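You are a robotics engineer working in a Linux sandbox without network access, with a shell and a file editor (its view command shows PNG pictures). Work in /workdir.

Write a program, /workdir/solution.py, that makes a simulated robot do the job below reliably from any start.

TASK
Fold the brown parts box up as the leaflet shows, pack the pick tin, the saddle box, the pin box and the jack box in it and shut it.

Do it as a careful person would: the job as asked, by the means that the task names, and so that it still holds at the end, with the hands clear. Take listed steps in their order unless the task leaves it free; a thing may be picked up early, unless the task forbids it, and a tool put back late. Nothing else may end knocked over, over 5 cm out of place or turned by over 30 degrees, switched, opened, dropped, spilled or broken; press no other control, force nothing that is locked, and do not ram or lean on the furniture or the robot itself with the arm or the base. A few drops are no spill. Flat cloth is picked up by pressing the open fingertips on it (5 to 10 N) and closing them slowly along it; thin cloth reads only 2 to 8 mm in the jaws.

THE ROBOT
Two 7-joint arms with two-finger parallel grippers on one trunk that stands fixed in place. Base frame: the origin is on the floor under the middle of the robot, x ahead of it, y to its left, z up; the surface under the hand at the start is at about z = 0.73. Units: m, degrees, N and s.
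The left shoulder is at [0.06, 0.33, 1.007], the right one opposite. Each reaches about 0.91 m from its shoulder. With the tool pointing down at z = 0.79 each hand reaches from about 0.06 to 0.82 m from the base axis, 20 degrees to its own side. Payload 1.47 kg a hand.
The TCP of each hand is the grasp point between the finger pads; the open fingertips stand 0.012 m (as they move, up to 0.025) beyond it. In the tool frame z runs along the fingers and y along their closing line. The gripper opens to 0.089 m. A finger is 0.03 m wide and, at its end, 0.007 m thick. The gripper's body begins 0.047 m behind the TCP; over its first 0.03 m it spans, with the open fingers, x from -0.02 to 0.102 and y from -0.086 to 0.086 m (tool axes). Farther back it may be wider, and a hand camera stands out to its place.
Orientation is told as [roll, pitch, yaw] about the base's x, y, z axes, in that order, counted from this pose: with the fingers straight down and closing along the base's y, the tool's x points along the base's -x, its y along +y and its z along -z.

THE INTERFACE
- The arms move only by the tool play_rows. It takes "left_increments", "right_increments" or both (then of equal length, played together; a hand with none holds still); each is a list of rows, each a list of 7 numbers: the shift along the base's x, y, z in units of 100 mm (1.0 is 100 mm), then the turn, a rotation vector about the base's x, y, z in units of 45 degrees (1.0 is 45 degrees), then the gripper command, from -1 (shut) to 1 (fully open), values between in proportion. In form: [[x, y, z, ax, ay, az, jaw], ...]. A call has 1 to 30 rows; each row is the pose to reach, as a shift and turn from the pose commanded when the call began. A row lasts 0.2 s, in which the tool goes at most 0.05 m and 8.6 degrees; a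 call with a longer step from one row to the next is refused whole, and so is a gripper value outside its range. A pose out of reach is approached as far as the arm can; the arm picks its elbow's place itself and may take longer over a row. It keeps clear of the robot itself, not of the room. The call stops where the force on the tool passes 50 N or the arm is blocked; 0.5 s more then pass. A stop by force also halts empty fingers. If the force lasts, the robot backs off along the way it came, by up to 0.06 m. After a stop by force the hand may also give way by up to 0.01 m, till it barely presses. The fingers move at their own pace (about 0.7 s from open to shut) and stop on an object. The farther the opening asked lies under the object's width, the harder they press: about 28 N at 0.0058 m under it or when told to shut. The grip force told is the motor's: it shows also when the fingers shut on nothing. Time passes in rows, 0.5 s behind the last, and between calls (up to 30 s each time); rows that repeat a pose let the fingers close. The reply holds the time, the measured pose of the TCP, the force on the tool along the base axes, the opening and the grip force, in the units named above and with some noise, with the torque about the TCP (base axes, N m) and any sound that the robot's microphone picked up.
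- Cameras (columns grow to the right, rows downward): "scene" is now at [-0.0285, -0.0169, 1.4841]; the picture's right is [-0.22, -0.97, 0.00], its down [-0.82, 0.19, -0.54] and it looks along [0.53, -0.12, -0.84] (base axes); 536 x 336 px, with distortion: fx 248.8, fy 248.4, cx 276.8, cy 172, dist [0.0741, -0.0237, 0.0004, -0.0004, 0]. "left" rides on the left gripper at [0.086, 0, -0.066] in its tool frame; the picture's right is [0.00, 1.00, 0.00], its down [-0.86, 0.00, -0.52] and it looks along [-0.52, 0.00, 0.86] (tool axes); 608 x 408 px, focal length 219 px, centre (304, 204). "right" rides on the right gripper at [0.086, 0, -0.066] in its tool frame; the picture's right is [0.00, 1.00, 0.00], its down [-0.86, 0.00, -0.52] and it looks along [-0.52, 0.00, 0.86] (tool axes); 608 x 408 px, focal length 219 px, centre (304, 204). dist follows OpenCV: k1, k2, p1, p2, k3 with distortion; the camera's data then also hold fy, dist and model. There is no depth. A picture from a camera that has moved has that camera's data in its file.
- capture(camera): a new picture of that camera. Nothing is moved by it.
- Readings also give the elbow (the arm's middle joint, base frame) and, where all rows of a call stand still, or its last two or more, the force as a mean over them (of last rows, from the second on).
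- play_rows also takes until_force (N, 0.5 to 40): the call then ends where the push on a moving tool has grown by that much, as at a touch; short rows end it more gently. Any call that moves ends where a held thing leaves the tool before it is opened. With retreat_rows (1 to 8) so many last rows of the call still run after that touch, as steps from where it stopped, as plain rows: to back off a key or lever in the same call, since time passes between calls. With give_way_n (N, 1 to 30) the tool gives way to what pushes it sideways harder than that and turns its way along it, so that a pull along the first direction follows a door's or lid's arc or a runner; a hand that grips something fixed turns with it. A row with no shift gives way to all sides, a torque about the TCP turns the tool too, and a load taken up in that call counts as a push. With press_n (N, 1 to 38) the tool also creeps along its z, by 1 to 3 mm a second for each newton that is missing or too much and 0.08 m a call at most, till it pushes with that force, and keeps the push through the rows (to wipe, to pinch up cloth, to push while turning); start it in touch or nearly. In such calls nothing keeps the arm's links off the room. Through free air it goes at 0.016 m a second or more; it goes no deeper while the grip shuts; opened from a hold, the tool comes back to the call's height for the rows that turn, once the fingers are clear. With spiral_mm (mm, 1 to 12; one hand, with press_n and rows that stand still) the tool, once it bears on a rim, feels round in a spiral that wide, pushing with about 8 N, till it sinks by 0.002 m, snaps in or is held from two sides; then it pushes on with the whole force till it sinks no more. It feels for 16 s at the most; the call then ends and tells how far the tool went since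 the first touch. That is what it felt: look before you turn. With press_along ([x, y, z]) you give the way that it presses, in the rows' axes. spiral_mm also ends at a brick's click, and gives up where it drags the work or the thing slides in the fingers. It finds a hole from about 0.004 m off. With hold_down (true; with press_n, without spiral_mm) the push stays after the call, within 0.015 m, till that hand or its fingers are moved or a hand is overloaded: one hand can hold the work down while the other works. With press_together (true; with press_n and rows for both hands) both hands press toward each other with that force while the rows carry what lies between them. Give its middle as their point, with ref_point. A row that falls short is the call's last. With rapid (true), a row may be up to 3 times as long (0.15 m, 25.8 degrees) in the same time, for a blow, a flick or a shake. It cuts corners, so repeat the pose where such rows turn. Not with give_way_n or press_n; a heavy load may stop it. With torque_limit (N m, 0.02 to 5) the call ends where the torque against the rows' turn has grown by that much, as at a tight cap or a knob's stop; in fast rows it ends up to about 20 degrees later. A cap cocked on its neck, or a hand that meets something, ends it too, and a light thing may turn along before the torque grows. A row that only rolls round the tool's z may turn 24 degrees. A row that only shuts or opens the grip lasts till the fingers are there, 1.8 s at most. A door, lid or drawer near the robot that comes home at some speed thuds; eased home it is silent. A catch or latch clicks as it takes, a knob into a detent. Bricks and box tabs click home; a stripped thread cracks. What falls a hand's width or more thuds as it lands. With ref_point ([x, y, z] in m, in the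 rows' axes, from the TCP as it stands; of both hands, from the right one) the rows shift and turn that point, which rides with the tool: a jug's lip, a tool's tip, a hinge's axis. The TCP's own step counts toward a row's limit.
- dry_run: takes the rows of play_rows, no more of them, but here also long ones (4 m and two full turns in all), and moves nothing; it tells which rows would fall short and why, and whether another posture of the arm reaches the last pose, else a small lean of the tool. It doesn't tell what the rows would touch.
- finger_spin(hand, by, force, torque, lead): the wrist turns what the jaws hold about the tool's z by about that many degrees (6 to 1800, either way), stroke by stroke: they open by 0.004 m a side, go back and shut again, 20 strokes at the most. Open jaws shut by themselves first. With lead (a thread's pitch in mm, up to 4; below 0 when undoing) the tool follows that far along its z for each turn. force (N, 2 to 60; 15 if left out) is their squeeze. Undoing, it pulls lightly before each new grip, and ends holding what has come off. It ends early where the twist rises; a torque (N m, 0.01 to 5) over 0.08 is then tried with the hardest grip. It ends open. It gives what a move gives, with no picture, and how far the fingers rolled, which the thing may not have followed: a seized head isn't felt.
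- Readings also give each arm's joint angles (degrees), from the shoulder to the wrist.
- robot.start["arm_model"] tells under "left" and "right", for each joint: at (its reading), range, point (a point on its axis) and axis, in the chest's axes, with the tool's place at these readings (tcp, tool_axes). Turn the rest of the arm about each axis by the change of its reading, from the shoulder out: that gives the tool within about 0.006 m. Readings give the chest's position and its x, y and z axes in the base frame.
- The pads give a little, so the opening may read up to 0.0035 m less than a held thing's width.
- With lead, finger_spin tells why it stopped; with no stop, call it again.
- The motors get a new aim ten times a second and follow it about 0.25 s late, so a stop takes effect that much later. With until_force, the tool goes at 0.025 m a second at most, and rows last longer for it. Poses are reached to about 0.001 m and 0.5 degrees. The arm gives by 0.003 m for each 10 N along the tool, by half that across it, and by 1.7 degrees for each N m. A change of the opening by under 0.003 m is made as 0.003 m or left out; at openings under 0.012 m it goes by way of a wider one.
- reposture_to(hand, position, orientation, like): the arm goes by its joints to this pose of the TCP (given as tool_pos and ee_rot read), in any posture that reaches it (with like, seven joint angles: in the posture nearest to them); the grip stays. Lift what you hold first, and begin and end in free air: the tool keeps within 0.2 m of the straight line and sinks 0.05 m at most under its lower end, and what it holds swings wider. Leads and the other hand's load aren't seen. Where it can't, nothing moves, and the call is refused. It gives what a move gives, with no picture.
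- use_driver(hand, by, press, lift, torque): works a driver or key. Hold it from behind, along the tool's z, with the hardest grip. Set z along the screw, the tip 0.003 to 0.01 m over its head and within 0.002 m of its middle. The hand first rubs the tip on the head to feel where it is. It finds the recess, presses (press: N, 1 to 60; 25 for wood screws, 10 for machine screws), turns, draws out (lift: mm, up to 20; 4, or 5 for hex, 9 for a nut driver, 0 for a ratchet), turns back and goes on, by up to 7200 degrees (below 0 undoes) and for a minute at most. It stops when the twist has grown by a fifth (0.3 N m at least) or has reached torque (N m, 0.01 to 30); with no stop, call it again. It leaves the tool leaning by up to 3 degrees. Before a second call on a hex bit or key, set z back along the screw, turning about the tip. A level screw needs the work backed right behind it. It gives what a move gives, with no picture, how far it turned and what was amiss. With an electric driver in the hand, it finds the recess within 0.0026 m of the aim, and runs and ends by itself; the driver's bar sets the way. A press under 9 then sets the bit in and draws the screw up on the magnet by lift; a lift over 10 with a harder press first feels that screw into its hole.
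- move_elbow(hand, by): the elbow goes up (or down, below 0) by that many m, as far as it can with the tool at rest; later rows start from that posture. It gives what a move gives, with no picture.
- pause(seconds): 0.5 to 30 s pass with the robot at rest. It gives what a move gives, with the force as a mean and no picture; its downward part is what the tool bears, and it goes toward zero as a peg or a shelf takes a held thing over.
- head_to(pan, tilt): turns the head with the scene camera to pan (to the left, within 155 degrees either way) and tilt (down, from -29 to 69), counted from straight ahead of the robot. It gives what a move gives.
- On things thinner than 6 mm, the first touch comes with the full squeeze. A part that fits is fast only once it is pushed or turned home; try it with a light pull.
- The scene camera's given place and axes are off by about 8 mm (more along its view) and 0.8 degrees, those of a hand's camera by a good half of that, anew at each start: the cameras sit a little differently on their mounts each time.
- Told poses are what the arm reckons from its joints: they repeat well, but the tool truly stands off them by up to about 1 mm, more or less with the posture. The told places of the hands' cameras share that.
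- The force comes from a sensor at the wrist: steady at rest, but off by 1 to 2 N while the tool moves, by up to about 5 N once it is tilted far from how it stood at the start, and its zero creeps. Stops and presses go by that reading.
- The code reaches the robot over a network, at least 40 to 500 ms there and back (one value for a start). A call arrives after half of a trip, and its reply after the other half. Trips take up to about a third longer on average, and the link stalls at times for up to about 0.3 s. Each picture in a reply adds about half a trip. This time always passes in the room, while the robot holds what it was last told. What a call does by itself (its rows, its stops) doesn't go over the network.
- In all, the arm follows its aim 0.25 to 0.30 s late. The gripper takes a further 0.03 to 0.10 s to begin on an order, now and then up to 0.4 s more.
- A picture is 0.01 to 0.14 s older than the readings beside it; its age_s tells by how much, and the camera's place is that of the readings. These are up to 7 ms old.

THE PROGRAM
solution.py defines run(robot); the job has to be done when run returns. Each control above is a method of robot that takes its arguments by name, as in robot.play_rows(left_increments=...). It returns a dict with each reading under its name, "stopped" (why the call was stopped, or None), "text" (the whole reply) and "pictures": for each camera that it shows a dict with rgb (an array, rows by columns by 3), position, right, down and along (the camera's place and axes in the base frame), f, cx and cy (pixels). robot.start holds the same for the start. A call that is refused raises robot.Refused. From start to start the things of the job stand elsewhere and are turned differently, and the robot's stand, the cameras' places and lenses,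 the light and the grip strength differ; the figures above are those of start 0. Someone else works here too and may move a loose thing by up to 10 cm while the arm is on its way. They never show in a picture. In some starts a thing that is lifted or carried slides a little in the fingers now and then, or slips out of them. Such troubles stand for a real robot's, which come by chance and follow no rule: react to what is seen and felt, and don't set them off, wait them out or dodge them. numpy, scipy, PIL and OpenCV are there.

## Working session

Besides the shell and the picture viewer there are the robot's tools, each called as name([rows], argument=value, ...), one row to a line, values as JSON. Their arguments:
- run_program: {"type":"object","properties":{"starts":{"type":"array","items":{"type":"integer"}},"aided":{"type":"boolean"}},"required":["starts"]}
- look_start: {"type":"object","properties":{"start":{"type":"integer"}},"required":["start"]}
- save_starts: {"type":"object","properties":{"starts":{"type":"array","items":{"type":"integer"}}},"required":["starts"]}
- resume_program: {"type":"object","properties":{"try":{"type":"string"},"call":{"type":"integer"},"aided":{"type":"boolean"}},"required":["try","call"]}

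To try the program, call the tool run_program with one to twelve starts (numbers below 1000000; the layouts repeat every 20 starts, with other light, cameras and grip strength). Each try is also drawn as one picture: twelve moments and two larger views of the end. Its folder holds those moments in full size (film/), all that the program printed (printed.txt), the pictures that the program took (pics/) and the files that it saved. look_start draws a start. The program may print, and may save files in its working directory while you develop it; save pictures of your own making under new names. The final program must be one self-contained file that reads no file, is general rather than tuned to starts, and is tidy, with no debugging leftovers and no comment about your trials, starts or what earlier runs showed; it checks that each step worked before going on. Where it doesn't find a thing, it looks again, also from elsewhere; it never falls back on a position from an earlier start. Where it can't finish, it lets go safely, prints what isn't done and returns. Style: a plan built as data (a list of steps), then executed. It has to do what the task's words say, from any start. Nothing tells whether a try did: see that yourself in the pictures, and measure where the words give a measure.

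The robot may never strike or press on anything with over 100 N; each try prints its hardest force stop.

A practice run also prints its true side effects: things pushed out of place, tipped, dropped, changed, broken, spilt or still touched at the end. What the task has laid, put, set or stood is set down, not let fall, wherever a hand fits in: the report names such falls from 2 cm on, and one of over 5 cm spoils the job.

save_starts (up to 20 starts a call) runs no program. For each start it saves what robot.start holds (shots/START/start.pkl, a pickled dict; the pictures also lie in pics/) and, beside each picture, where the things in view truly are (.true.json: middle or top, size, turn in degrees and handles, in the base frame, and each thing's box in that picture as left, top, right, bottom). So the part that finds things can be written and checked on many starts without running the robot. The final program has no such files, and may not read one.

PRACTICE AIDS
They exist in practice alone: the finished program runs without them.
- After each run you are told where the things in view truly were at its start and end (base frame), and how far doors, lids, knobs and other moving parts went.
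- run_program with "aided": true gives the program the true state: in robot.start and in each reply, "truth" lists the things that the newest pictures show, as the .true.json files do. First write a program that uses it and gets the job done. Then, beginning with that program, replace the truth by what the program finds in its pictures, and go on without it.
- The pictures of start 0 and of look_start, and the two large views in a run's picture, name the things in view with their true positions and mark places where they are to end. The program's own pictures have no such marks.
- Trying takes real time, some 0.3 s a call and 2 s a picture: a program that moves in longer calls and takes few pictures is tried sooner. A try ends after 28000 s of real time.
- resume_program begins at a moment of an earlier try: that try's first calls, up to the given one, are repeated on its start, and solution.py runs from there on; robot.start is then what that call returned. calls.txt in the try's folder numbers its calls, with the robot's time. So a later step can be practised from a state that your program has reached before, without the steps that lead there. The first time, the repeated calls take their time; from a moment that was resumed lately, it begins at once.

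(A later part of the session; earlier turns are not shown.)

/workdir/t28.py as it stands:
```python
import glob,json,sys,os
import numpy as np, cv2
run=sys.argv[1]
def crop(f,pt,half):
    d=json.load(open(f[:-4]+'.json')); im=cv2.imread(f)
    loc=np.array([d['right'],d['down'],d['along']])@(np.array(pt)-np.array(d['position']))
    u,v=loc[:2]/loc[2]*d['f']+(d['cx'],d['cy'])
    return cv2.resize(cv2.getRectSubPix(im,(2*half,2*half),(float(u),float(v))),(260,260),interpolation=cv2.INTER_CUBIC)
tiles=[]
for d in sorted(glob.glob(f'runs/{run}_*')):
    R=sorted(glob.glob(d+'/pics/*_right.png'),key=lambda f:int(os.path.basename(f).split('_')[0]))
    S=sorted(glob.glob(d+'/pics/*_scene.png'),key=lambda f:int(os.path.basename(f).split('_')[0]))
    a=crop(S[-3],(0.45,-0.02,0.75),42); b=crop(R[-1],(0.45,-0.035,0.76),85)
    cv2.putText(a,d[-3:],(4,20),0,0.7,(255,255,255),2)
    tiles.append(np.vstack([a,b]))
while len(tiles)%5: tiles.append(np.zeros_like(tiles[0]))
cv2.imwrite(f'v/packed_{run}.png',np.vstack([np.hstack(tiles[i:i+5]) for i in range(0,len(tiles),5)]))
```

View /workdir/v/packed_106.png

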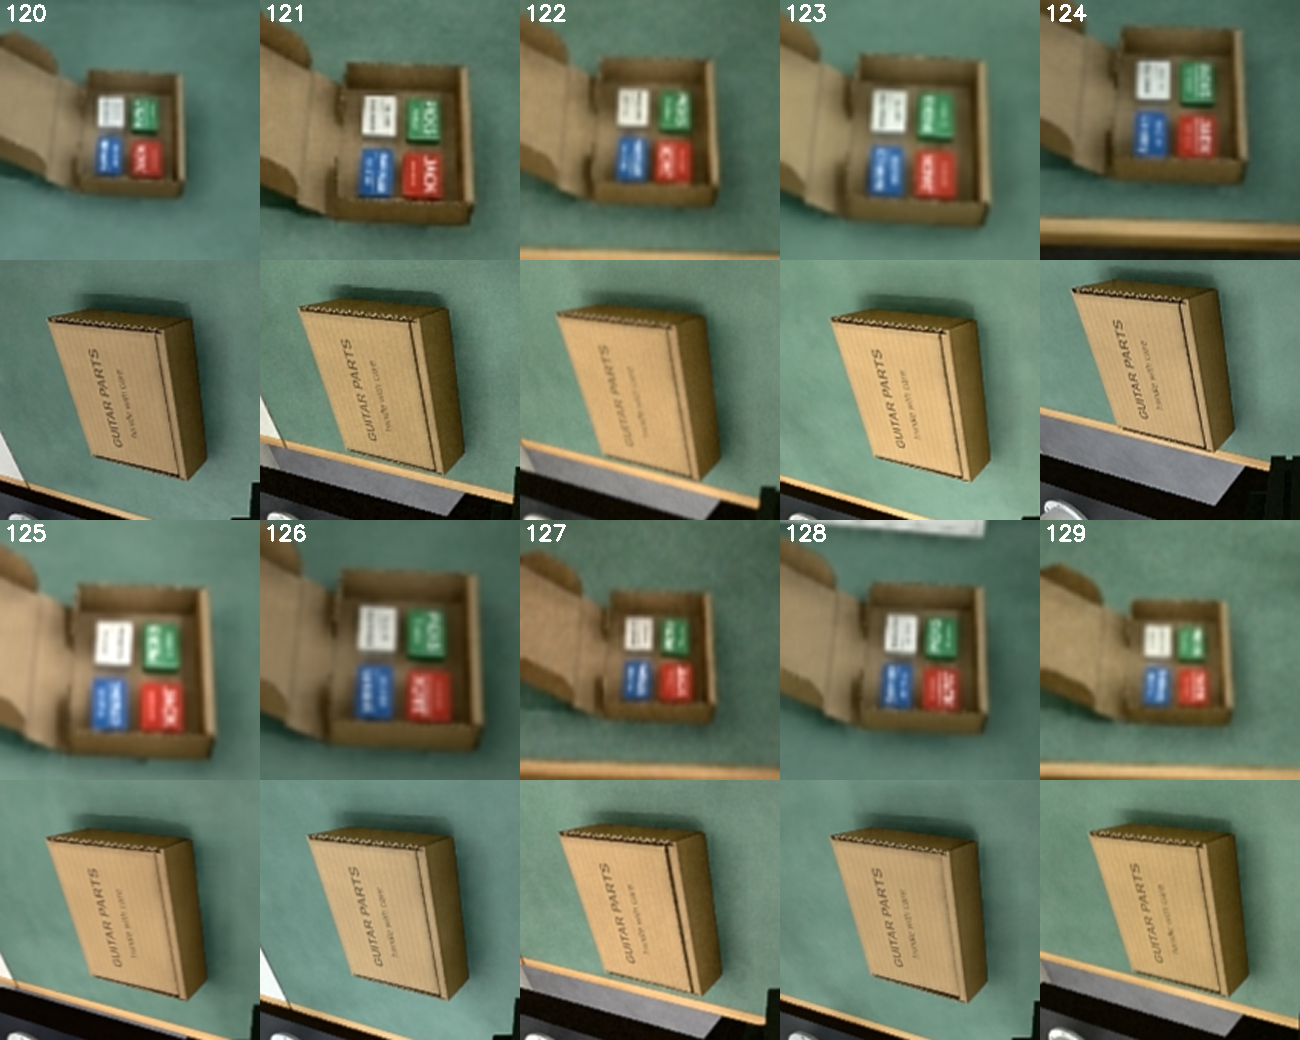

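run_program(starts=[130,131,132,133,134,135,136,137,138,139])

```text
start 130: the program ran to its end; ended at 924 s after 506 calls; force stops 0; side effects: none; picture: runs/107_start130/film.png
truly, at the start (base frame, m): brown parts box middle [0.527, 0.101, 0.732], turned -30.0 degrees; pick tin middle [0.631, -0.115, 0.738], turned 94.0 degrees; brown parts box inside top [0.528, 0.103, 0.733], turned -30.0 degrees; saddle box middle [0.694, -0.202, 0.738], turned -174.0 degrees; pin box middle [0.559, -0.152, 0.738], turned 62.0 degrees; jack box middle [0.761, -0.03, 0.739], turned 43.0 degrees; brown parts box back wall middle [0.574, 0.182, 0.732], turned to -0.1 degrees (shut 90.0, open 0.0); brown parts box lid middle [0.619, 0.259, 0.731], turned to 0.1 degrees (shut 90.0, open 0.0); brown parts box left back ear middle [0.478, 0.238, 0.732], turned to -0.0 degrees (shut 90.0, open 0.0); brown parts box left lid wing middle [0.534, 0.312, 0.731], turned to 0.0 degrees (shut 90.0, open 0.0); brown parts box right back ear middle [0.67, 0.126, 0.732], turned to -0.0 degrees (shut 90.0, open 0.0); brown parts box right lid wing middle [0.707, 0.211, 0.731], turned to 0.0 degrees (shut 90.0, open 0.0); brown parts box lid flap middle [0.661, 0.331, 0.731], turned to -0.0 degrees (shut 90.0, open 0.0); brown parts box left side middle [0.431, 0.157, 0.732], turned to -0.0 degrees (shut 90.0, open 0.0); brown parts box right side middle [0.623, 0.045, 0.732], turned to -0.0 degrees (shut 90.0, open 0.0); brown parts box front wall middle [0.48, 0.02, 0.732], turned to -0.0 degrees (shut 90.0, open 0.0)
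truly, at the end (base frame, m): brown parts box wall top middle [0.487, -0.103, 0.781], turned to 88.0 degrees (shut 90.0, open 0.0); brown parts box front wall middle [0.487, -0.107, 0.756], turned to 89.4 degrees (shut 90.0, open 0.0); brown parts box inner wall middle [0.487, -0.1, 0.757], turned to 91.1 degrees (shut 90.0, open 0.0); folded teal t-shirt middle [0.683, 0.533, 0.761], turned -89.0 degrees; brown parts box lid flap middle [0.487, -0.095, 0.758], turned to 86.2 degrees (shut 90.0, open 0.0); slide stand middle [0.443, 0.55, 0.759], turned -90.0 degrees; folded teal t-shirt middle [0.686, 0.537, 0.74], turned -91.0 degrees; thumb nut middle [0.658, -0.572, 0.896], turned -90.0 degrees; brown parts box lid middle [0.487, -0.03, 0.779], turned to 93.4 degrees (shut 90.0, open 0.0); brown parts box right lid wing middle [0.569, -0.033, 0.761], turned to 89.1 degrees (shut 90.0, open 0.0); brown parts box right side middle [0.574, -0.037, 0.756], turned to 89.4 degrees (shut 90.0, open 0.0); thumb nut middle [0.714, -0.572, 0.896], turned -90.0 degrees; brown parts box left lid wing middle [0.405, -0.033, 0.761], turned to 88.9 degrees (shut 90.0, open 0.0); brown parts box left side middle [0.4, -0.037, 0.756], turned to 89.6 degrees (shut 90.0, open 0.0); brass slide middle [0.559, 0.695, 0.76], turned -90.0 degrees; brown parts box back wall middle [0.487, 0.033, 0.756], turned to 87.5 degrees (shut 90.0, open 0.0)
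truly, parts that move: brown parts box back wall turns from 90 (shut) to 0 (open) degrees: -0.1 at the start, -0.2 to 90.6 on the way, 87.5 at the end; brown parts box lid turns from 90 (shut) to 0 (open) degrees: 0.1 at the start, -0.1 to 93.4 on the way, 93.4 at the end; brown parts box left back ear turns from 90 (shut) to 0 (open) degrees: -0 at the start, -28 to 149.8 on the way, 89.4 at the end; brown parts box left lid wing turns from 90 (shut) to 0 (open) degrees: 0 at the start, 0 to 154.3 on the way, 88.9 at the end; brown parts box right back ear turns from 90 (shut) to 0 (open) degrees: -0 at the start, -25.9 to 148.4 on the way, 89.4 at the end; brown parts box right lid wing turns from 90 (shut) to 0 (open) degrees: 0 at the start, 0 to 154.4 on the way, 89.1 at the end; brown parts box lid flap turns from 90 (shut) to 0 (open) degrees: -0 at the start, -0 to 105.5 on the way, 86.2 at the end; brown parts box left side turns from 90 (shut) to 0 (open) degrees: -0 at the start, -0 to 148.4 on the way, 89.6 at the end
The box is folded, packed and shut.

start 131: the program ran to its end; ended at 992 s after 499 calls; force stops 0; side effects: none; picture: runs/107_start131/film.png
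truly, at the start (base frame, m): brown parts box middle [0.451, 0.202, 0.732], turned -98.0 degrees; pick tin middle [0.733, 0.036, 0.738], turned 0.0 degrees; brown parts box inside top [0.453, 0.202, 0.733], turned -98.0 degrees; saddle box middle [0.385, -0.054, 0.738], turned -103.0 degrees; pin box middle [0.629, -0.057, 0.738], turned 100.0 degrees; jack box middle [0.602, -0.219, 0.739], turned 6.0 degrees; brown parts box front wall middle [0.358, 0.215, 0.732], turned to -0.0 degrees (shut 90.0, open 0.0); brown parts box right side middle [0.436, 0.092, 0.732], turned to -0.0 degrees (shut 90.0, open 0.0); brown parts box wall top middle [0.33, 0.218, 0.732], turned to 0.0 degrees (shut 90.0, open 0.0); brown parts box right front ear middle [0.342, 0.105, 0.732], turned to -0.0 degrees (shut 90.0, open 0.0); brown parts box back wall middle [0.544, 0.19, 0.732], turned to -0.1 degrees (shut 90.0, open 0.0); brown parts box inner wall middle [0.303, 0.222, 0.732], turned to 0.0 degrees (shut 90.0, open 0.0); brown parts box left side middle [0.466, 0.312, 0.732], turned to -0.0 degrees (shut 90.0, open 0.0); brown parts box right back ear middle [0.528, 0.08, 0.732], turned to -0.0 degrees (shut 90.0, open 0.0); brown parts box left front ear middle [0.372, 0.325, 0.732], turned to -0.0 degrees (shut 90.0, open 0.0); brown parts box left back ear middle [0.558, 0.3, 0.732], turned to -0.0 degrees (shut 90.0, open 0.0)
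truly, at the end (base frame, m): thumb nut middle [0.558, -0.472, 0.896], turned -90.0 degrees; thumb nut middle [0.614, -0.472, 0.896], turned -90.0 degrees; brown parts box wall top middle [0.446, -0.101, 0.781], turned to 88.7 degrees (shut 90.0, open 0.0); brown parts box front wall middle [0.446, -0.104, 0.756], turned to 89.4 degrees (shut 90.0, open 0.0); brown parts box inner wall middle [0.446, -0.097, 0.757], turned to 90.4 degrees (shut 90.0, open 0.0); brown parts box lid flap middle [0.446, -0.093, 0.759], turned to 86.7 degrees (shut 90.0, open 0.0); valve middle [0.586, -0.548, 0.833], turned -90.0 degrees; valve cage middle [0.586, -0.56, 0.855], turned -90.0 degrees; brown parts box lid middle [0.446, -0.028, 0.78], turned to 93.0 degrees (shut 90.0, open 0.0); brown parts box right lid wing middle [0.529, -0.031, 0.762], turned to 89.7 degrees (shut 90.0, open 0.0); brown parts box right side middle [0.533, -0.036, 0.756], turned to 89.5 degrees (shut 90.0, open 0.0); folded teal t-shirt middle [0.583, 0.633, 0.761], turned -89.0 degrees; folded teal t-shirt middle [0.586, 0.637, 0.74], turned -91.0 degrees; valve amp middle [0.612, -0.56, 0.814], turned -90.0 degrees; burnt valve middle [0.586, -0.606, 0.833], turned -90.0 degrees; brown parts box left side middle [0.36, -0.034, 0.756], turned to 89.6 degrees (shut 90.0, open 0.0)
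truly, parts that move: brown parts box front wall turns from 90 (shut) to 0 (open) degrees: -0 at the start, -0 to 90.5 on the way, 89.4 at the end; brown parts box right side turns from 90 (shut) to 0 (open) degrees: -0 at the start, -0 to 148.3 on the way, 89.5 at the end; brown parts box wall top turns from 90 (shut) to 0 (open) degrees: 0 at the start, 0 to 91.9 on the way, 88.7 at the end; brown parts box right front ear turns from 90 (shut) to 0 (open) degrees: -0 at the start, -27.8 to 134.5 on the way, 89.6 at the end; brown parts box back wall turns from 90 (shut) to 0 (open) degrees: -0.1 at the start, -0.2 to 90.7 on the way, 87.4 at the end; brown parts box inner wall turns from 90 (shut) to 0 (open) degrees: 0 at the start, -2 to 109.1 on the way, 90.4 at the end; brown parts box left side turns from 90 (shut) to 0 (open) degrees: -0 at the start, -0 to 149.4 on the way, 89.6 at the end; brown parts box right back ear turns from 90 (shut) to 0 (open) degrees: -0 at the start, -27.8 to 148.5 on the way, 89.4 at the end
The box is folded, packed and shut.

start 132: the program ran to its end; ended at 907 s after 492 calls; force stops 0; side effects: none; picture: runs/107_start132/film.png
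truly, at the start (base frame, m): brown parts box middle [0.42, 0.217, 0.731], turned -58.0 degrees; pick tin middle [0.526, -0.054, 0.738], turned 99.0 degrees; brown parts box inside top [0.422, 0.218, 0.733], turned -58.0 degrees; saddle box middle [0.629, -0.169, 0.738], turned -1.0 degrees; pin box middle [0.673, -0.066, 0.738], turned 16.0 degrees; jack box middle [0.433, -0.052, 0.739], turned 134.0 degrees; brown parts box front wall middle [0.34, 0.168, 0.731], turned to -0.0 degrees (shut 90.0, open 0.0); brown parts box right side middle [0.479, 0.122, 0.731], turned to 0.0 degrees (shut 90.0, open 0.0); brown parts box back wall middle [0.5, 0.266, 0.731], turned to -0.0 degrees (shut 90.0, open 0.0); brown parts box wall top middle [0.317, 0.153, 0.731], turned to 0.0 degrees (shut 90.0, open 0.0); brown parts box left side middle [0.362, 0.312, 0.731], turned to -0.0 degrees (shut 90.0, open 0.0); brown parts box right front ear middle [0.398, 0.073, 0.731], turned to -0.0 degrees (shut 90.0, open 0.0); brown parts box inner wall middle [0.293, 0.139, 0.731], turned to 0.0 degrees (shut 90.0, open 0.0); brown parts box right back ear middle [0.558, 0.172, 0.731], turned to 0.0 degrees (shut 90.0, open 0.0); brown parts box left front ear middle [0.281, 0.262, 0.731], turned to -0.0 degrees (shut 90.0, open 0.0); brown parts box left back ear middle [0.441, 0.36, 0.731], turned to 0.0 degrees (shut 90.0, open 0.0)
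truly, at the end (base frame, m): thumb nut middle [0.558, -0.472, 0.896], turned -90.0 degrees; thumb nut middle [0.614, -0.472, 0.896], turned -90.0 degrees; brown parts box wall top middle [0.443, -0.102, 0.781], turned to 88.6 degrees (shut 90.0, open 0.0); brown parts box front wall middle [0.443, -0.106, 0.756], turned to 89.4 degrees (shut 90.0, open 0.0); brown parts box inner wall middle [0.443, -0.098, 0.757], turned to 90.6 degrees (shut 90.0, open 0.0); brown parts box lid flap middle [0.443, -0.094, 0.759], turned to 87.4 degrees (shut 90.0, open 0.0); valve middle [0.586, -0.548, 0.833], turned -90.0 degrees; valve cage middle [0.586, -0.56, 0.855], turned -90.0 degrees; brown parts box lid middle [0.443, -0.03, 0.78], turned to 92.4 degrees (shut 90.0, open 0.0); brown parts box right lid wing middle [0.525, -0.033, 0.761], turned to 90.0 degrees (shut 90.0, open 0.0); brown parts box right side middle [0.53, -0.036, 0.756], turned to 89.3 degrees (shut 90.0, open 0.0); folded teal t-shirt middle [0.583, 0.633, 0.761], turned -89.0 degrees; valve amp middle [0.612, -0.56, 0.814], turned -90.0 degrees; burnt valve middle [0.586, -0.606, 0.833], turned -90.0 degrees; folded teal t-shirt middle [0.586, 0.637, 0.74], turned -91.0 degrees; brown parts box left lid wing middle [0.361, -0.032, 0.762], turned to 90.6 degrees (shut 90.0, open 0.0)
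truly, parts that move: brown parts box front wall turns from 90 (shut) to 0 (open) degrees: -0 at the start, -0 to 90.6 on the way, 89.4 at the end; brown parts box right side turns from 90 (shut) to 0 (open) degrees: 0 at the start, 0 to 148.5 on the way, 89.3 at the end; brown parts box back wall turns from 90 (shut) to 0 (open) degrees: -0 at the start, -0.2 to 90.6 on the way, 88.1 at the end; brown parts box wall top turns from 90 (shut) to 0 (open) degrees: 0 at the start, 0 to 92 on the way, 88.6 at the end; brown parts box left side turns from 90 (shut) to 0 (open) degrees: -0 at the start, -0 to 148.8 on the way, 89.6 at the end; brown parts box right front ear turns from 90 (shut) to 0 (open) degrees: -0 at the start, -28.1 to 136.8 on the way, 89.6 at the end; brown parts box inner wall turns from 90 (shut) to 0 (open) degrees: 0 at the start, -2.2 to 109.1 on the way, 90.6 at the end; brown parts box right back ear turns from 90 (shut) to 0 (open) degrees: 0 at the start, -28.6 to 146 on the way, 89.4 at the end
The box is folded, packed and shut.

start 133: the program ran to its end; ended at 932 s after 504 calls; force stops 0; side effects: none; picture: runs/107_start133/film.png
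truly, at the start (base frame, m): brown parts box middle [0.472, 0.102, 0.732], turned -122.0 degrees; pick tin middle [0.631, -0.29, 0.738], turned -83.0 degrees; brown parts box inside top [0.473, 0.101, 0.733], turned -122.0 degrees; saddle box middle [0.606, -0.195, 0.738], turned -114.0 degrees; pin box middle [0.437, -0.137, 0.738], turned 103.0 degrees; jack box middle [0.745, -0.168, 0.739], turned 177.0 degrees; brown parts box front wall middle [0.392, 0.152, 0.732], turned to -0.0 degrees (shut 90.0, open 0.0); brown parts box wall top middle [0.369, 0.167, 0.732], turned to 0.0 degrees (shut 90.0, open 0.0); brown parts box right side middle [0.413, 0.008, 0.732], turned to -0.0 degrees (shut 90.0, open 0.0); brown parts box back wall middle [0.551, 0.052, 0.732], turned to -0.1 degrees (shut 90.0, open 0.0); brown parts box left side middle [0.531, 0.196, 0.732], turned to -0.0 degrees (shut 90.0, open 0.0); brown parts box right front ear middle [0.333, 0.058, 0.732], turned to -0.0 degrees (shut 90.0, open 0.0); brown parts box inner wall middle [0.346, 0.181, 0.732], turned to 0.0 degrees (shut 90.0, open 0.0); brown parts box left front ear middle [0.45, 0.247, 0.732], turned to -0.0 degrees (shut 90.0, open 0.0); brown parts box right back ear middle [0.492, -0.041, 0.732], turned to -0.0 degrees (shut 90.0, open 0.0); brown parts box left back ear middle [0.61, 0.147, 0.732], turned to -0.0 degrees (shut 90.0, open 0.0)
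truly, at the end (base frame, m): brown parts box wall top middle [0.444, -0.102, 0.781], turned to 88.8 degrees (shut 90.0, open 0.0); folded teal t-shirt middle [0.633, 0.533, 0.761], turned -89.0 degrees; brown parts box front wall middle [0.444, -0.105, 0.756], turned to 89.4 degrees (shut 90.0, open 0.0); brown parts box inner wall middle [0.444, -0.098, 0.757], turned to 90.4 degrees (shut 90.0, open 0.0); brown parts box lid flap middle [0.444, -0.093, 0.759], turned to 86.8 degrees (shut 90.0, open 0.0); folded teal t-shirt middle [0.636, 0.537, 0.74], turned -91.0 degrees; thumb nut middle [0.608, -0.572, 0.896], turned -90.0 degrees; slide stand middle [0.393, 0.55, 0.759], turned -90.0 degrees; brown parts box lid middle [0.445, -0.029, 0.78], turned to 92.9 degrees (shut 90.0, open 0.0); brown parts box right lid wing middle [0.527, -0.033, 0.761], turned to 89.5 degrees (shut 90.0, open 0.0); brown parts box right side middle [0.531, -0.037, 0.756], turned to 89.3 degrees (shut 90.0, open 0.0); thumb nut middle [0.664, -0.572, 0.896], turned -90.0 degrees; brown parts box left lid wing middle [0.363, -0.03, 0.761], turned to 89.5 degrees (shut 90.0, open 0.0); brown parts box left side middle [0.358, -0.034, 0.756], turned to 89.3 degrees (shut 90.0, open 0.0); brass slide middle [0.509, 0.695, 0.76], turned -90.0 degrees; guitar slide middle [0.566, 0.695, 0.76], turned -90.0 degrees
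truly, parts that move: brown parts box front wall turns from 90 (shut) to 0 (open) degrees: -0 at the start, -0 to 90.5 on the way, 89.4 at the end; brown parts box wall top turns from 90 (shut) to 0 (open) degrees: 0 at the start, 0 to 91.8 on the way, 88.8 at the end; brown parts box right side turns from 90 (shut) to 0 (open) degrees: -0 at the start, -0 to 149.2 on the way, 89.3 at the end; brown parts box back wall turns from 90 (shut) to 0 (open) degrees: -0.1 at the start, -0.2 to 90.7 on the way, 87.6 at the end; brown parts box left side turns from 90 (shut) to 0 (open) degrees: -0 at the start, -0 to 148.3 on the way, 89.3 at the end; brown parts box right front ear turns from 90 (shut) to 0 (open) degrees: -0 at the start, -31 to 134.5 on the way, 89.6 at the end; brown parts box inner wall turns from 90 (shut) to 0 (open) degrees: 0 at the start, -1.6 to 109.6 on the way, 90.4 at the end; brown parts box left front ear turns from 90 (shut) to 0 (open) degrees: -0 at the start, -27.8 to 140.5 on the way, 89.6 at the end
The box is folded, packed and shut.

start 134: the program ran to its end; ended at 939 s after 510 calls; force stops 0; side effects: none; picture: runs/107_start134/film.png
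truly, at the start (base frame, m): brown parts box middle [0.522, 0.193, 0.732], turned -54.0 degrees; pick tin middle [0.665, -0.071, 0.738], turned 171.0 degrees; brown parts box inside top [0.523, 0.194, 0.733], turned -54.0 degrees; saddle box middle [0.433, -0.071, 0.738], turned 131.0 degrees; pin box middle [0.636, -0.162, 0.738], turned -171.0 degrees; jack box middle [0.531, -0.032, 0.739], turned 72.0 degrees; thumb nut middle [0.608, -0.522, 0.896], turned -90.0 degrees; thumb nut middle [0.664, -0.522, 0.896], turned -90.0 degrees; brown parts box left front ear middle [0.379, 0.227, 0.732], turned to -0.0 degrees (shut 90.0, open 0.0); brown parts box front wall middle [0.446, 0.138, 0.732], turned to -0.0 degrees (shut 90.0, open 0.0); brown parts box wall top middle [0.423, 0.121, 0.732], turned to 0.0 degrees (shut 90.0, open 0.0); brown parts box left side middle [0.456, 0.283, 0.732], turned to -0.0 degrees (shut 90.0, open 0.0); brown parts box inner wall middle [0.401, 0.105, 0.732], turned to 0.0 degrees (shut 90.0, open 0.0); brown parts box left back ear middle [0.531, 0.338, 0.732], turned to -0.0 degrees (shut 90.0, open 0.0); brown parts box right front ear middle [0.511, 0.048, 0.732], turned to -0.0 degrees (shut 90.0, open 0.0); brown parts box back wall middle [0.597, 0.249, 0.732], turned to -0.1 degrees (shut 90.0, open 0.0)
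truly, at the end (base frame, m): thumb nut middle [0.608, -0.522, 0.896], turned -90.0 degrees; brown parts box wall top middle [0.441, -0.105, 0.781], turned to 89.4 degrees (shut 90.0, open 0.0); brown parts box front wall middle [0.441, -0.108, 0.756], turned to 89.4 degrees (shut 90.0, open 0.0); thumb nut middle [0.664, -0.522, 0.896], turned -90.0 degrees; brown parts box inner wall middle [0.441, -0.101, 0.756], turned to 89.7 degrees (shut 90.0, open 0.0); brown parts box lid flap middle [0.441, -0.096, 0.758], turned to 86.2 degrees (shut 90.0, open 0.0); folded teal t-shirt middle [0.633, 0.583, 0.761], turned -89.0 degrees; brown parts box lid middle [0.441, -0.032, 0.779], turned to 93.4 degrees (shut 90.0, open 0.0); brown parts box right side middle [0.528, -0.039, 0.756], turned to 89.5 degrees (shut 90.0, open 0.0); brown parts box right lid wing middle [0.524, -0.035, 0.761], turned to 89.6 degrees (shut 90.0, open 0.0); folded teal t-shirt middle [0.636, 0.587, 0.74], turned -91.0 degrees; slide stand middle [0.393, 0.6, 0.759], turned -90.0 degrees; brown parts box left lid wing middle [0.36, -0.034, 0.761], turned to 90.3 degrees (shut 90.0, open 0.0); valve middle [0.636, -0.598, 0.833], turned -90.0 degrees; brown parts box left side middle [0.355, -0.038, 0.756], turned to 89.6 degrees (shut 90.0, open 0.0); valve cage middle [0.636, -0.61, 0.855], turned -90.0 degrees
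truly, parts that move: brown parts box left front ear turns from 90 (shut) to 0 (open) degrees: -0 at the start, -27.8 to 136.3 on the way, 89.6 at the end; brown parts box front wall turns from 90 (shut) to 0 (open) degrees: -0 at the start, -0 to 90.5 on the way, 89.4 at the end; brown parts box wall top turns from 90 (shut) to 0 (open) degrees: 0 at the start, 0 to 92.1 on the way, 89.4 at the end; brown parts box left side turns from 90 (shut) to 0 (open) degrees: -0 at the start, -0 to 148.4 on the way, 89.6 at the end; brown parts box inner wall turns from 90 (shut) to 0 (open) degrees: 0 at the start, -2.1 to 109.2 on the way, 89.7 at the end; brown parts box left back ear turns from 90 (shut) to 0 (open) degrees: -0 at the start, -28 to 149.5 on the way, 89.4 at the end; brown parts box right front ear turns from 90 (shut) to 0 (open) degrees: -0 at the start, -32.3 to 136.5 on the way, 89.6 at the end; brown parts box back wall turns from 90 (shut) to 0 (open) degrees: -0.1 at the start, -0.2 to 90.6 on the way, 87.5 at the end
set the pin box aside: the pin box is not in the fingers
The box is folded, packed and shut.

start 135: the program ran to its end; ended at 955 s after 526 calls; force stops 1, the hardest at 50 N; side effects: none; picture: runs/107_start135/film.png
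truly, at the start (base frame, m): brown parts box middle [0.505, 0.256, 0.732], turned 100.0 degrees; pick tin middle [0.461, -0.046, 0.738], turned 50.0 degrees; brown parts box inside top [0.503, 0.256, 0.733], turned 100.0 degrees; saddle box middle [0.54, -0.148, 0.738], turned 51.0 degrees; pin box middle [0.633, -0.023, 0.738], turned -57.0 degrees; jack box middle [0.678, -0.143, 0.739], turned 80.0 degrees; thumb nut middle [0.558, -0.422, 0.896], turned -90.0 degrees; thumb nut middle [0.614, -0.422, 0.896], turned -90.0 degrees; brown parts box back wall middle [0.413, 0.241, 0.732], turned to -0.1 degrees (shut 90.0, open 0.0); brown parts box right side middle [0.487, 0.366, 0.732], turned to -0.0 degrees (shut 90.0, open 0.0); brown parts box right back ear middle [0.395, 0.35, 0.732], turned to -0.0 degrees (shut 90.0, open 0.0); brown parts box front wall middle [0.597, 0.272, 0.732], turned to -0.0 degrees (shut 90.0, open 0.0); brown parts box left side middle [0.523, 0.147, 0.732], turned to -0.0 degrees (shut 90.0, open 0.0); brown parts box left back ear middle [0.431, 0.131, 0.732], turned to -0.0 degrees (shut 90.0, open 0.0); brown parts box lid middle [0.325, 0.226, 0.731], turned to 0.1 degrees (shut 90.0, open 0.0); brown parts box right front ear middle [0.58, 0.381, 0.732], turned to -0.0 degrees (shut 90.0, open 0.0)
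truly, at the end (base frame, m): thumb nut middle [0.558, -0.422, 0.896], turned -90.0 degrees; thumb nut middle [0.614, -0.422, 0.896], turned -90.0 degrees; valve cage middle [0.587, -0.509, 0.855], turned -90.0 degrees; valve middle [0.586, -0.498, 0.833], turned -90.0 degrees; brown parts box wall top middle [0.445, -0.1, 0.781], turned to 89.8 degrees (shut 90.0, open 0.0); brown parts box front wall middle [0.445, -0.103, 0.756], turned to 89.4 degrees (shut 90.0, open 0.0); brown parts box inner wall middle [0.445, -0.096, 0.756], turned to 89.3 degrees (shut 90.0, open 0.0); brown parts box lid flap middle [0.445, -0.091, 0.758], turned to 86.3 degrees (shut 90.0, open 0.0); burnt valve middle [0.586, -0.556, 0.833], turned -90.0 degrees; valve amp middle [0.612, -0.51, 0.814], turned -90.0 degrees; brown parts box lid middle [0.445, -0.027, 0.779], turned to 93.4 degrees (shut 90.0, open 0.0); brown parts box right lid wing middle [0.528, -0.03, 0.761], turned to 89.5 degrees (shut 90.0, open 0.0); brown parts box right side middle [0.532, -0.034, 0.756], turned to 89.4 degrees (shut 90.0, open 0.0); thumb nut middle [0.558, -0.598, 0.896], turned -90.0 degrees; thumb nut middle [0.614, -0.598, 0.896], turned -90.0 degrees; brown parts box left lid wing middle [0.363, -0.029, 0.761], turned to 90.0 degrees (shut 90.0, open 0.0)
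truly, parts that move: brown parts box back wall turns from 90 (shut) to 0 (open) degrees: -0.1 at the start, -0.1 to 90.6 on the way, 87.5 at the end; brown parts box right side turns from 90 (shut) to 0 (open) degrees: -0 at the start, -0 to 149.3 on the way, 89.4 at the end; brown parts box right back ear turns from 90 (shut) to 0 (open) degrees: -0 at the start, -31.7 to 147.7 on the way, 89.4 at the end; brown parts box front wall turns from 90 (shut) to 0 (open) degrees: -0 at the start, -0 to 90.6 on the way, 89.4 at the end; brown parts box left side turns from 90 (shut) to 0 (open) degrees: -0 at the start, -0 to 148.3 on the way, 89.4 at the end; brown parts box left back ear turns from 90 (shut) to 0 (open) degrees: -0 at the start, -27.8 to 149.9 on the way, 89.4 at the end; brown parts box lid turns from 90 (shut) to 0 (open) degrees: 0.1 at the start, -0.1 to 93.4 on the way, 93.4 at the end; brown parts box right front ear turns from 90 (shut) to 0 (open) degrees: -0 at the start, -31.2 to 136.6 on the way, 89.6 at the end
set the saddle box aside: stopped in row 9 (right hand): the held thing left the tool; the commanded pose is now the measured one
set the jack box aside: stopped in row 12 (right hand): the held thing left the tool; the commanded pose is now the measured one
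raise the second side: stopped in row 11 (left hand): the force on the tool passed its limit at 50 N (the readings are from after the stop); the commanded pose is now the measured one
The box is folded, packed and shut.

start 136: the program ran to its end; ended at 997 s after 497 calls; force stops 0; side effects: none; picture: runs/107_start136/film.png
truly, at the start (base frame, m): brown parts box middle [0.48, 0.164, 0.732], turned 112.0 degrees; pick tin middle [0.42, -0.188, 0.738], turned 47.0 degrees; brown parts box inside top [0.478, 0.163, 0.733], turned 112.0 degrees; saddle box middle [0.596, -0.101, 0.738], turned -77.0 degrees; pin box middle [0.539, -0.222, 0.738], turned -3.0 degrees; jack box middle [0.471, -0.107, 0.739], turned -159.0 degrees; thumb nut middle [0.558, -0.522, 0.896], turned -90.0 degrees; brown parts box back wall middle [0.393, 0.129, 0.732], turned to -0.1 degrees (shut 90.0, open 0.0); thumb nut middle [0.614, -0.522, 0.896], turned -90.0 degrees; brown parts box left side middle [0.521, 0.061, 0.732], turned to -0.0 degrees (shut 90.0, open 0.0); brown parts box left back ear middle [0.435, 0.026, 0.732], turned to -0.0 degrees (shut 90.0, open 0.0); brown parts box right side middle [0.438, 0.267, 0.732], turned to -0.0 degrees (shut 90.0, open 0.0); brown parts box right back ear middle [0.352, 0.232, 0.732], turned to -0.0 degrees (shut 90.0, open 0.0); brown parts box lid middle [0.311, 0.096, 0.731], turned to 0.1 degrees (shut 90.0, open 0.0); brown parts box front wall middle [0.567, 0.199, 0.732], turned to -0.0 degrees (shut 90.0, open 0.0); brown parts box wall top middle [0.592, 0.21, 0.732], turned to 0.0 degrees (shut 90.0, open 0.0)
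truly, at the end (base frame, m): thumb nut middle [0.558, -0.522, 0.896], turned -90.0 degrees; thumb nut middle [0.614, -0.522, 0.896], turned -90.0 degrees; brown parts box wall top middle [0.442, -0.1, 0.781], turned to 88.9 degrees (shut 90.0, open 0.0); brown parts box front wall middle [0.442, -0.103, 0.756], turned to 89.4 degrees (shut 90.0, open 0.0); brown parts box lid flap middle [0.442, -0.092, 0.761], turned to 87.2 degrees (shut 90.0, open 0.0); brown parts box inner wall middle [0.442, -0.096, 0.756], turned to 90.2 degrees (shut 90.0, open 0.0); folded teal t-shirt middle [0.583, 0.583, 0.761], turned -89.0 degrees; folded teal t-shirt middle [0.586, 0.587, 0.74], turned -91.0 degrees; brown parts box lid middle [0.442, -0.027, 0.781], turned to 92.4 degrees (shut 90.0, open 0.0); brown parts box right lid wing middle [0.525, -0.031, 0.762], turned to 89.5 degrees (shut 90.0, open 0.0); brown parts box right side middle [0.529, -0.035, 0.756], turned to 89.4 degrees (shut 90.0, open 0.0); valve middle [0.586, -0.598, 0.833], turned -90.0 degrees; valve cage middle [0.586, -0.61, 0.855], turned -90.0 degrees; brown parts box left lid wing middle [0.361, -0.029, 0.762], turned to 91.2 degrees (shut 90.0, open 0.0); slide stand middle [0.343, 0.6, 0.759], turned -90.0 degrees; brown parts box left side middle [0.356, -0.033, 0.756], turned to 89.6 degrees (shut 90.0, open 0.0)
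truly, parts that move: brown parts box back wall turns from 90 (shut) to 0 (open) degrees: -0.1 at the start, -0.1 to 90.6 on the way, 87.4 at the end; brown parts box left side turns from 90 (shut) to 0 (open) degrees: -0 at the start, -0 to 148.8 on the way, 89.6 at the end; brown parts box left back ear turns from 90 (shut) to 0 (open) degrees: -0 at the start, -29.7 to 149.4 on the way, 89.4 at the end; brown parts box right side turns from 90 (shut) to 0 (open) degrees: -0 at the start, -0 to 148.6 on the way, 89.4 at the end; brown parts box right back ear turns from 90 (shut) to 0 (open) degrees: -0 at the start, -28.8 to 148.5 on the way, 89.4 at the end; brown parts box lid turns from 90 (shut) to 0 (open) degrees: 0.1 at the start, -0.1 to 92.4 on the way, 92.4 at the end; brown parts box front wall turns from 90 (shut) to 0 (open) degrees: -0 at the start, -0 to 90.5 on the way, 89.4 at the end; brown parts box wall top turns from 90 (shut) to 0 (open) degrees: 0 at the start, 0 to 91.2 on the way, 88.9 at the end
The box is folded, packed and shut.

start 137: the program ran to its end; ended at 946 s after 501 calls; force stops 0; side effects: none; picture: runs/107_start137/film.png
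truly, at the start (base frame, m): brown parts box middle [0.492, 0.29, 0.732], turned -89.0 degrees; pick tin middle [0.658, -0.037, 0.738], turned 98.0 degrees; brown parts box inside top [0.494, 0.29, 0.733], turned -89.0 degrees; saddle box middle [0.574, 0.081, 0.738], turned 134.0 degrees; pin box middle [0.552, -0.012, 0.738], turned -99.0 degrees; jack box middle [0.529, -0.111, 0.739], turned -142.0 degrees; brown parts box left back ear middle [0.583, 0.402, 0.732], turned to -0.0 degrees (shut 90.0, open 0.0); brown parts box left side middle [0.49, 0.401, 0.732], turned to -0.0 degrees (shut 90.0, open 0.0); brown parts box back wall middle [0.586, 0.291, 0.732], turned to -0.1 degrees (shut 90.0, open 0.0); brown parts box left lid wing middle [0.675, 0.394, 0.731], turned to 0.0 degrees (shut 90.0, open 0.0); brown parts box lid middle [0.674, 0.293, 0.731], turned to 0.1 degrees (shut 90.0, open 0.0); brown parts box left front ear middle [0.395, 0.399, 0.732], turned to -0.0 degrees (shut 90.0, open 0.0); brown parts box front wall middle [0.398, 0.288, 0.732], turned to -0.0 degrees (shut 90.0, open 0.0); brown parts box right back ear middle [0.588, 0.181, 0.732], turned to -0.0 degrees (shut 90.0, open 0.0); brown parts box right side middle [0.494, 0.179, 0.732], turned to -0.0 degrees (shut 90.0, open 0.0); brown parts box wall top middle [0.371, 0.287, 0.732], turned to 0.0 degrees (shut 90.0, open 0.0)
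truly, at the end (base frame, m): brown parts box wall top middle [0.443, -0.102, 0.781], turned to 88.7 degrees (shut 90.0, open 0.0); valve middle [0.636, -0.498, 0.833], turned -90.0 degrees; valve cage middle [0.636, -0.51, 0.855], turned -90.0 degrees; brown parts box front wall middle [0.443, -0.105, 0.756], turned to 89.4 degrees (shut 90.0, open 0.0); brown parts box lid flap middle [0.444, -0.094, 0.762], turned to 87.6 degrees (shut 90.0, open 0.0); brown parts box inner wall middle [0.444, -0.098, 0.757], turned to 90.4 degrees (shut 90.0, open 0.0); brown parts box lid middle [0.444, -0.029, 0.781], turned to 91.9 degrees (shut 90.0, open 0.0); burnt valve middle [0.636, -0.556, 0.833], turned -90.0 degrees; brown parts box right lid wing middle [0.526, -0.033, 0.763], turned to 89.3 degrees (shut 90.0, open 0.0); brown parts box right side middle [0.531, -0.037, 0.756], turned to 89.6 degrees (shut 90.0, open 0.0); thumb nut middle [0.608, -0.598, 0.896], turned -90.0 degrees; valve amp middle [0.662, -0.51, 0.814], turned -90.0 degrees; thumb nut middle [0.664, -0.598, 0.896], turned -90.0 degrees; brown parts box left lid wing middle [0.362, -0.031, 0.763], turned to 89.1 degrees (shut 90.0, open 0.0); brown parts box left side middle [0.357, -0.035, 0.756], turned to 89.7 degrees (shut 90.0, open 0.0); brown parts box back wall middle [0.445, 0.034, 0.756], turned to 87.3 degrees (shut 90.0, open 0.0)
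truly, parts that move: brown parts box left back ear turns from 90 (shut) to 0 (open) degrees: -0 at the start, -35.5 to 149.9 on the way, 89.4 at the end; brown parts box left side turns from 90 (shut) to 0 (open) degrees: -0 at the start, -0 to 150.2 on the way, 89.7 at the end; brown parts box back wall turns from 90 (shut) to 0 (open) degrees: -0.1 at the start, -0.2 to 90.7 on the way, 87.3 at the end; brown parts box left lid wing turns from 90 (shut) to 0 (open) degrees: 0 at the start, 0 to 154.1 on the way, 89.1 at the end; brown parts box lid turns from 90 (shut) to 0 (open) degrees: 0.1 at the start, -0.1 to 91.9 on the way, 91.9 at the end; brown parts box left front ear turns from 90 (shut) to 0 (open) degrees: -0 at the start, -35 to 137.1 on the way, 89.6 at the end; brown parts box front wall turns from 90 (shut) to 0 (open) degrees: -0 at the start, -0 to 90.5 on the way, 89.4 at the end; brown parts box right back ear turns from 90 (shut) to 0 (open) degrees: -0 at the start, -28.4 to 149.2 on the way, 89.4 at the end
The box is folded, packed and shut.

start 138: the program ran to its end; ended at 925 s after 509 calls; force stops 0; side effects: none; picture: runs/107_start138/film.png
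truly, at the start (base frame, m): brown parts box middle [0.395, 0.051, 0.732], turned -44.0 degrees; pick tin middle [0.495, -0.27, 0.738], turned 45.0 degrees; brown parts box inside top [0.396, 0.052, 0.733], turned -44.0 degrees; saddle box middle [0.519, -0.178, 0.738], turned 66.0 degrees; pin box middle [0.423, -0.166, 0.738], turned -123.0 degrees; jack box middle [0.625, -0.244, 0.739], turned 25.0 degrees; brown parts box back wall middle [0.46, 0.119, 0.732], turned to -0.1 degrees (shut 90.0, open 0.0); brown parts box right back ear middle [0.539, 0.041, 0.732], turned to -0.0 degrees (shut 90.0, open 0.0); brown parts box lid middle [0.521, 0.182, 0.731], turned to 0.1 degrees (shut 90.0, open 0.0); brown parts box left back ear middle [0.379, 0.195, 0.732], turned to -0.0 degrees (shut 90.0, open 0.0); brown parts box right side middle [0.475, -0.026, 0.732], turned to -0.0 degrees (shut 90.0, open 0.0); brown parts box left side middle [0.315, 0.128, 0.732], turned to -0.0 degrees (shut 90.0, open 0.0); brown parts box right lid wing middle [0.595, 0.115, 0.731], turned to 0.0 degrees (shut 90.0, open 0.0); brown parts box left lid wing middle [0.451, 0.254, 0.731], turned to 0.0 degrees (shut 90.0, open 0.0); brown parts box front wall middle [0.329, -0.016, 0.732], turned to -0.0 degrees (shut 90.0, open 0.0); brown parts box lid flap middle [0.579, 0.243, 0.731], turned to -0.0 degrees (shut 90.0, open 0.0)
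truly, at the end (base frame, m): folded teal t-shirt middle [0.583, 0.483, 0.761], turned -89.0 degrees; folded teal t-shirt middle [0.586, 0.487, 0.74], turned -91.0 degrees; brown parts box wall top middle [0.442, -0.103, 0.781], turned to 88.2 degrees (shut 90.0, open 0.0); brown parts box front wall middle [0.442, -0.107, 0.756], turned to 89.4 degrees (shut 90.0, open 0.0); brown parts box inner wall middle [0.442, -0.099, 0.757], turned to 91.0 degrees (shut 90.0, open 0.0); brown parts box lid flap middle [0.442, -0.095, 0.758], turned to 86.3 degrees (shut 90.0, open 0.0); slide stand middle [0.343, 0.5, 0.759], turned -90.0 degrees; brown parts box lid middle [0.442, -0.03, 0.78], turned to 93.4 degrees (shut 90.0, open 0.0); brown parts box right lid wing middle [0.524, -0.033, 0.761], turned to 89.8 degrees (shut 90.0, open 0.0); brown parts box right side middle [0.529, -0.037, 0.756], turned to 89.8 degrees (shut 90.0, open 0.0); guitar slide middle [0.516, 0.645, 0.76], turned -90.0 degrees; brass slide middle [0.459, 0.645, 0.76], turned -90.0 degrees; thumb nut middle [0.558, -0.622, 0.896], turned -90.0 degrees; thumb nut middle [0.614, -0.622, 0.896], turned -90.0 degrees; guitar slide middle [0.402, 0.645, 0.76], turned -90.0 degrees; brown parts box left side middle [0.356, -0.037, 0.756], turned to 89.8 degrees (shut 90.0, open 0.0)
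truly, parts that move: brown parts box back wall turns from 90 (shut) to 0 (open) degrees: -0.1 at the start, -0.2 to 90.6 on the way, 87.5 at the end; brown parts box right back ear turns from 90 (shut) to 0 (open) degrees: -0 at the start, -27.9 to 149.6 on the way, 89.4 at the end; brown parts box lid turns from 90 (shut) to 0 (open) degrees: 0.1 at the start, -0.1 to 93.4 on the way, 93.4 at the end; brown parts box left back ear turns from 90 (shut) to 0 (open) degrees: -0 at the start, -30.3 to 150.1 on the way, 89.4 at the end; brown parts box right side turns from 90 (shut) to 0 (open) degrees: -0 at the start, -0 to 148.3 on the way, 89.8 at the end; brown parts box left side turns from 90 (shut) to 0 (open) degrees: -0 at the start, -0 to 149 on the way, 89.8 at the end; brown parts box right lid wing turns from 90 (shut) to 0 (open) degrees: 0 at the start, 0 to 157.1 on the way, 89.8 at the end; brown parts box left lid wing turns from 90 (shut) to 0 (open) degrees: 0 at the start, 0 to 153.2 on the way, 88.2 at the end
set the jack box aside: the jack box is not in the fingers
The box is folded, packed and shut.

start 139: the program ran to its end; ended at 994 s after 510 calls; force stops 0; side effects: none; picture: runs/107_start139/film.png
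truly, at the start (base frame, m): brown parts box middle [0.453, 0.055, 0.731], turned -105.0 degrees; pick tin middle [0.38, -0.128, 0.738], turned 163.0 degrees; brown parts box inside top [0.455, 0.054, 0.733], turned -105.0 degrees; saddle box middle [0.54, -0.129, 0.738], turned -66.0 degrees; pin box middle [0.674, -0.292, 0.738], turned -61.0 degrees; jack box middle [0.598, -0.248, 0.739], turned 13.0 degrees; brown parts box left side middle [0.481, 0.162, 0.731], turned to -0.0 degrees (shut 90.0, open 0.0); brown parts box left back ear middle [0.571, 0.138, 0.731], turned to 0.0 degrees (shut 90.0, open 0.0); brown parts box left front ear middle [0.389, 0.186, 0.731], turned to -0.0 degrees (shut 90.0, open 0.0); brown parts box back wall middle [0.544, 0.031, 0.731], turned to -0.0 degrees (shut 90.0, open 0.0); brown parts box front wall middle [0.362, 0.078, 0.731], turned to -0.0 degrees (shut 90.0, open 0.0); brown parts box left lid wing middle [0.658, 0.105, 0.731], turned to 0.0 degrees (shut 90.0, open 0.0); brown parts box wall top middle [0.335, 0.085, 0.731], turned to -0.0 degrees (shut 90.0, open 0.0); brown parts box lid middle [0.63, 0.009, 0.731], turned to -0.0 degrees (shut 90.0, open 0.0); brown parts box inner wall middle [0.309, 0.092, 0.731], turned to -0.0 degrees (shut 90.0, open 0.0); brown parts box right side middle [0.425, -0.053, 0.731], turned to 0.0 degrees (shut 90.0, open 0.0)
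truly, at the end (base frame, m): brown parts box wall top middle [0.442, -0.107, 0.781], turned to 87.8 degrees (shut 90.0, open 0.0); brown parts box front wall middle [0.442, -0.11, 0.756], turned to 89.4 degrees (shut 90.0, open 0.0); brown parts box inner wall middle [0.442, -0.103, 0.757], turned to 91.4 degrees (shut 90.0, open 0.0); folded teal t-shirt middle [0.633, 0.533, 0.761], turned -89.0 degrees; brown parts box lid flap middle [0.442, -0.098, 0.758], turned to 86.0 degrees (shut 90.0, open 0.0); folded teal t-shirt middle [0.636, 0.537, 0.74], turned -91.0 degrees; thumb nut middle [0.608, -0.572, 0.896], turned -90.0 degrees; slide stand middle [0.393, 0.55, 0.759], turned -90.0 degrees; brown parts box lid middle [0.443, -0.033, 0.779], turned to 93.7 degrees (shut 90.0, open 0.0); brown parts box right side middle [0.529, -0.041, 0.756], turned to 89.5 degrees (shut 90.0, open 0.0); brown parts box right lid wing middle [0.525, -0.037, 0.761], turned to 89.7 degrees (shut 90.0, open 0.0); thumb nut middle [0.664, -0.572, 0.896], turned -90.0 degrees; brown parts box left side middle [0.356, -0.04, 0.756], turned to 89.9 degrees (shut 90.0, open 0.0); brass slide middle [0.509, 0.695, 0.76], turned -90.0 degrees; brown parts box back wall middle [0.443, 0.03, 0.756], turned to 87.5 degrees (shut 90.0, open 0.0); guitar slide middle [0.566, 0.695, 0.76], turned -90.0 degrees
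truly, parts that move: brown parts box left side turns from 90 (shut) to 0 (open) degrees: -0 at the start, -0 to 149.4 on the way, 89.9 at the end; brown parts box left back ear turns from 90 (shut) to 0 (open) degrees: 0 at the start, -32.1 to 151.2 on the way, 89.4 at the end; brown parts box left front ear turns from 90 (shut) to 0 (open) degrees: -0 at the start, -31.5 to 137.7 on the way, 89.6 at the end; brown parts box back wall turns from 90 (shut) to 0 (open) degrees: -0 at the start, -0.2 to 90.6 on the way, 87.5 at the end; brown parts box front wall turns from 90 (shut) to 0 (open) degrees: -0 at the start, -0 to 90.6 on the way, 89.4 at the end; brown parts box left lid wing turns from 90 (shut) to 0 (open) degrees: 0 at the start, 0 to 155.5 on the way, 89.7 at the end; brown parts box wall top turns from 90 (shut) to 0 (open) degrees: -0 at the start, -0 to 92.9 on the way, 87.8 at the end; brown parts box lid turns from 90 (shut) to 0 (open) degrees: -0 at the start, -0.1 to 93.7 on the way, 93.7 at the end
The box is folded, packed and shut.
```

```bash
cd /workdir && python3 t28.py 107; for d in runs/107_*; do cmp -s $d/solution.py solution.py && echo -n "same "; done; echo; cat runs/106_*/printed.txt runs/107_*/printed.txt | grep -v "^The box is folded" | cut -c1-110; grep -nE "open\(|pickle|truth|#" solution.py
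```

```text
same same same same same same same same same same 
crease the wall top: the fingertip has met the card's edge
set the pin box aside: the pin box is not in the fingers
raise the first side: the card is not between the fingers
pack the pin box: stopped in row 8 (right hand): the held thing left the tool; the commanded pose is now the m
pack the pin box: stopped in row 9 (right hand): the held thing left the tool; the commanded pose is now the m
set the pin box aside: the pin box is not in the fingers
pack the saddle box: stopped in row 7 (right hand): the held thing left the tool; the commanded pose is now th
raise the first side: stopped in row 11 (left hand): the force on the tool passed its limit at 50 N (the readi
set the pin box aside: the pin box is not in the fingers
set the saddle box aside: stopped in row 9 (right hand): the held thing left the tool; the commanded pose is n
set the jack box aside: stopped in row 12 (right hand): the held thing left the tool; the commanded pose is no
raise the second side: stopped in row 11 (left hand): the force on the tool passed its limit at 50 N (the read
set the jack box aside: the jack box is not in the fingers
26:# Length, width and height of each part, and its place in the box.
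35:# ---------------------------------------------------------------- geometry
150:# ---------------------------------------------------------------- the arms
340:# ---------------------------------------------------------------- the things
352:# The flat blank. Each panel hangs on its parent by a crease through a point, and lies outward from it toward a bearing.
375:# The angles that each crease, or run of creases, may stand at.
504:# ---------------------------------------------------------------- the cameras
825:# ---------------------------------------------------------------- the job
827:ASIDE = -0.32  # The parts wait to the right of this y while the box is folded.
847:    # ------------------------------------------------------------ looking
952:    # ------------------------------------------------------------ the parts
1061:    # ------------------------------------------------------------ ways to handle card
1165:    # ------------------------------------------------------------ the leaflet's steps
1440:    # ------------------------------------------------------------ running the plan
```

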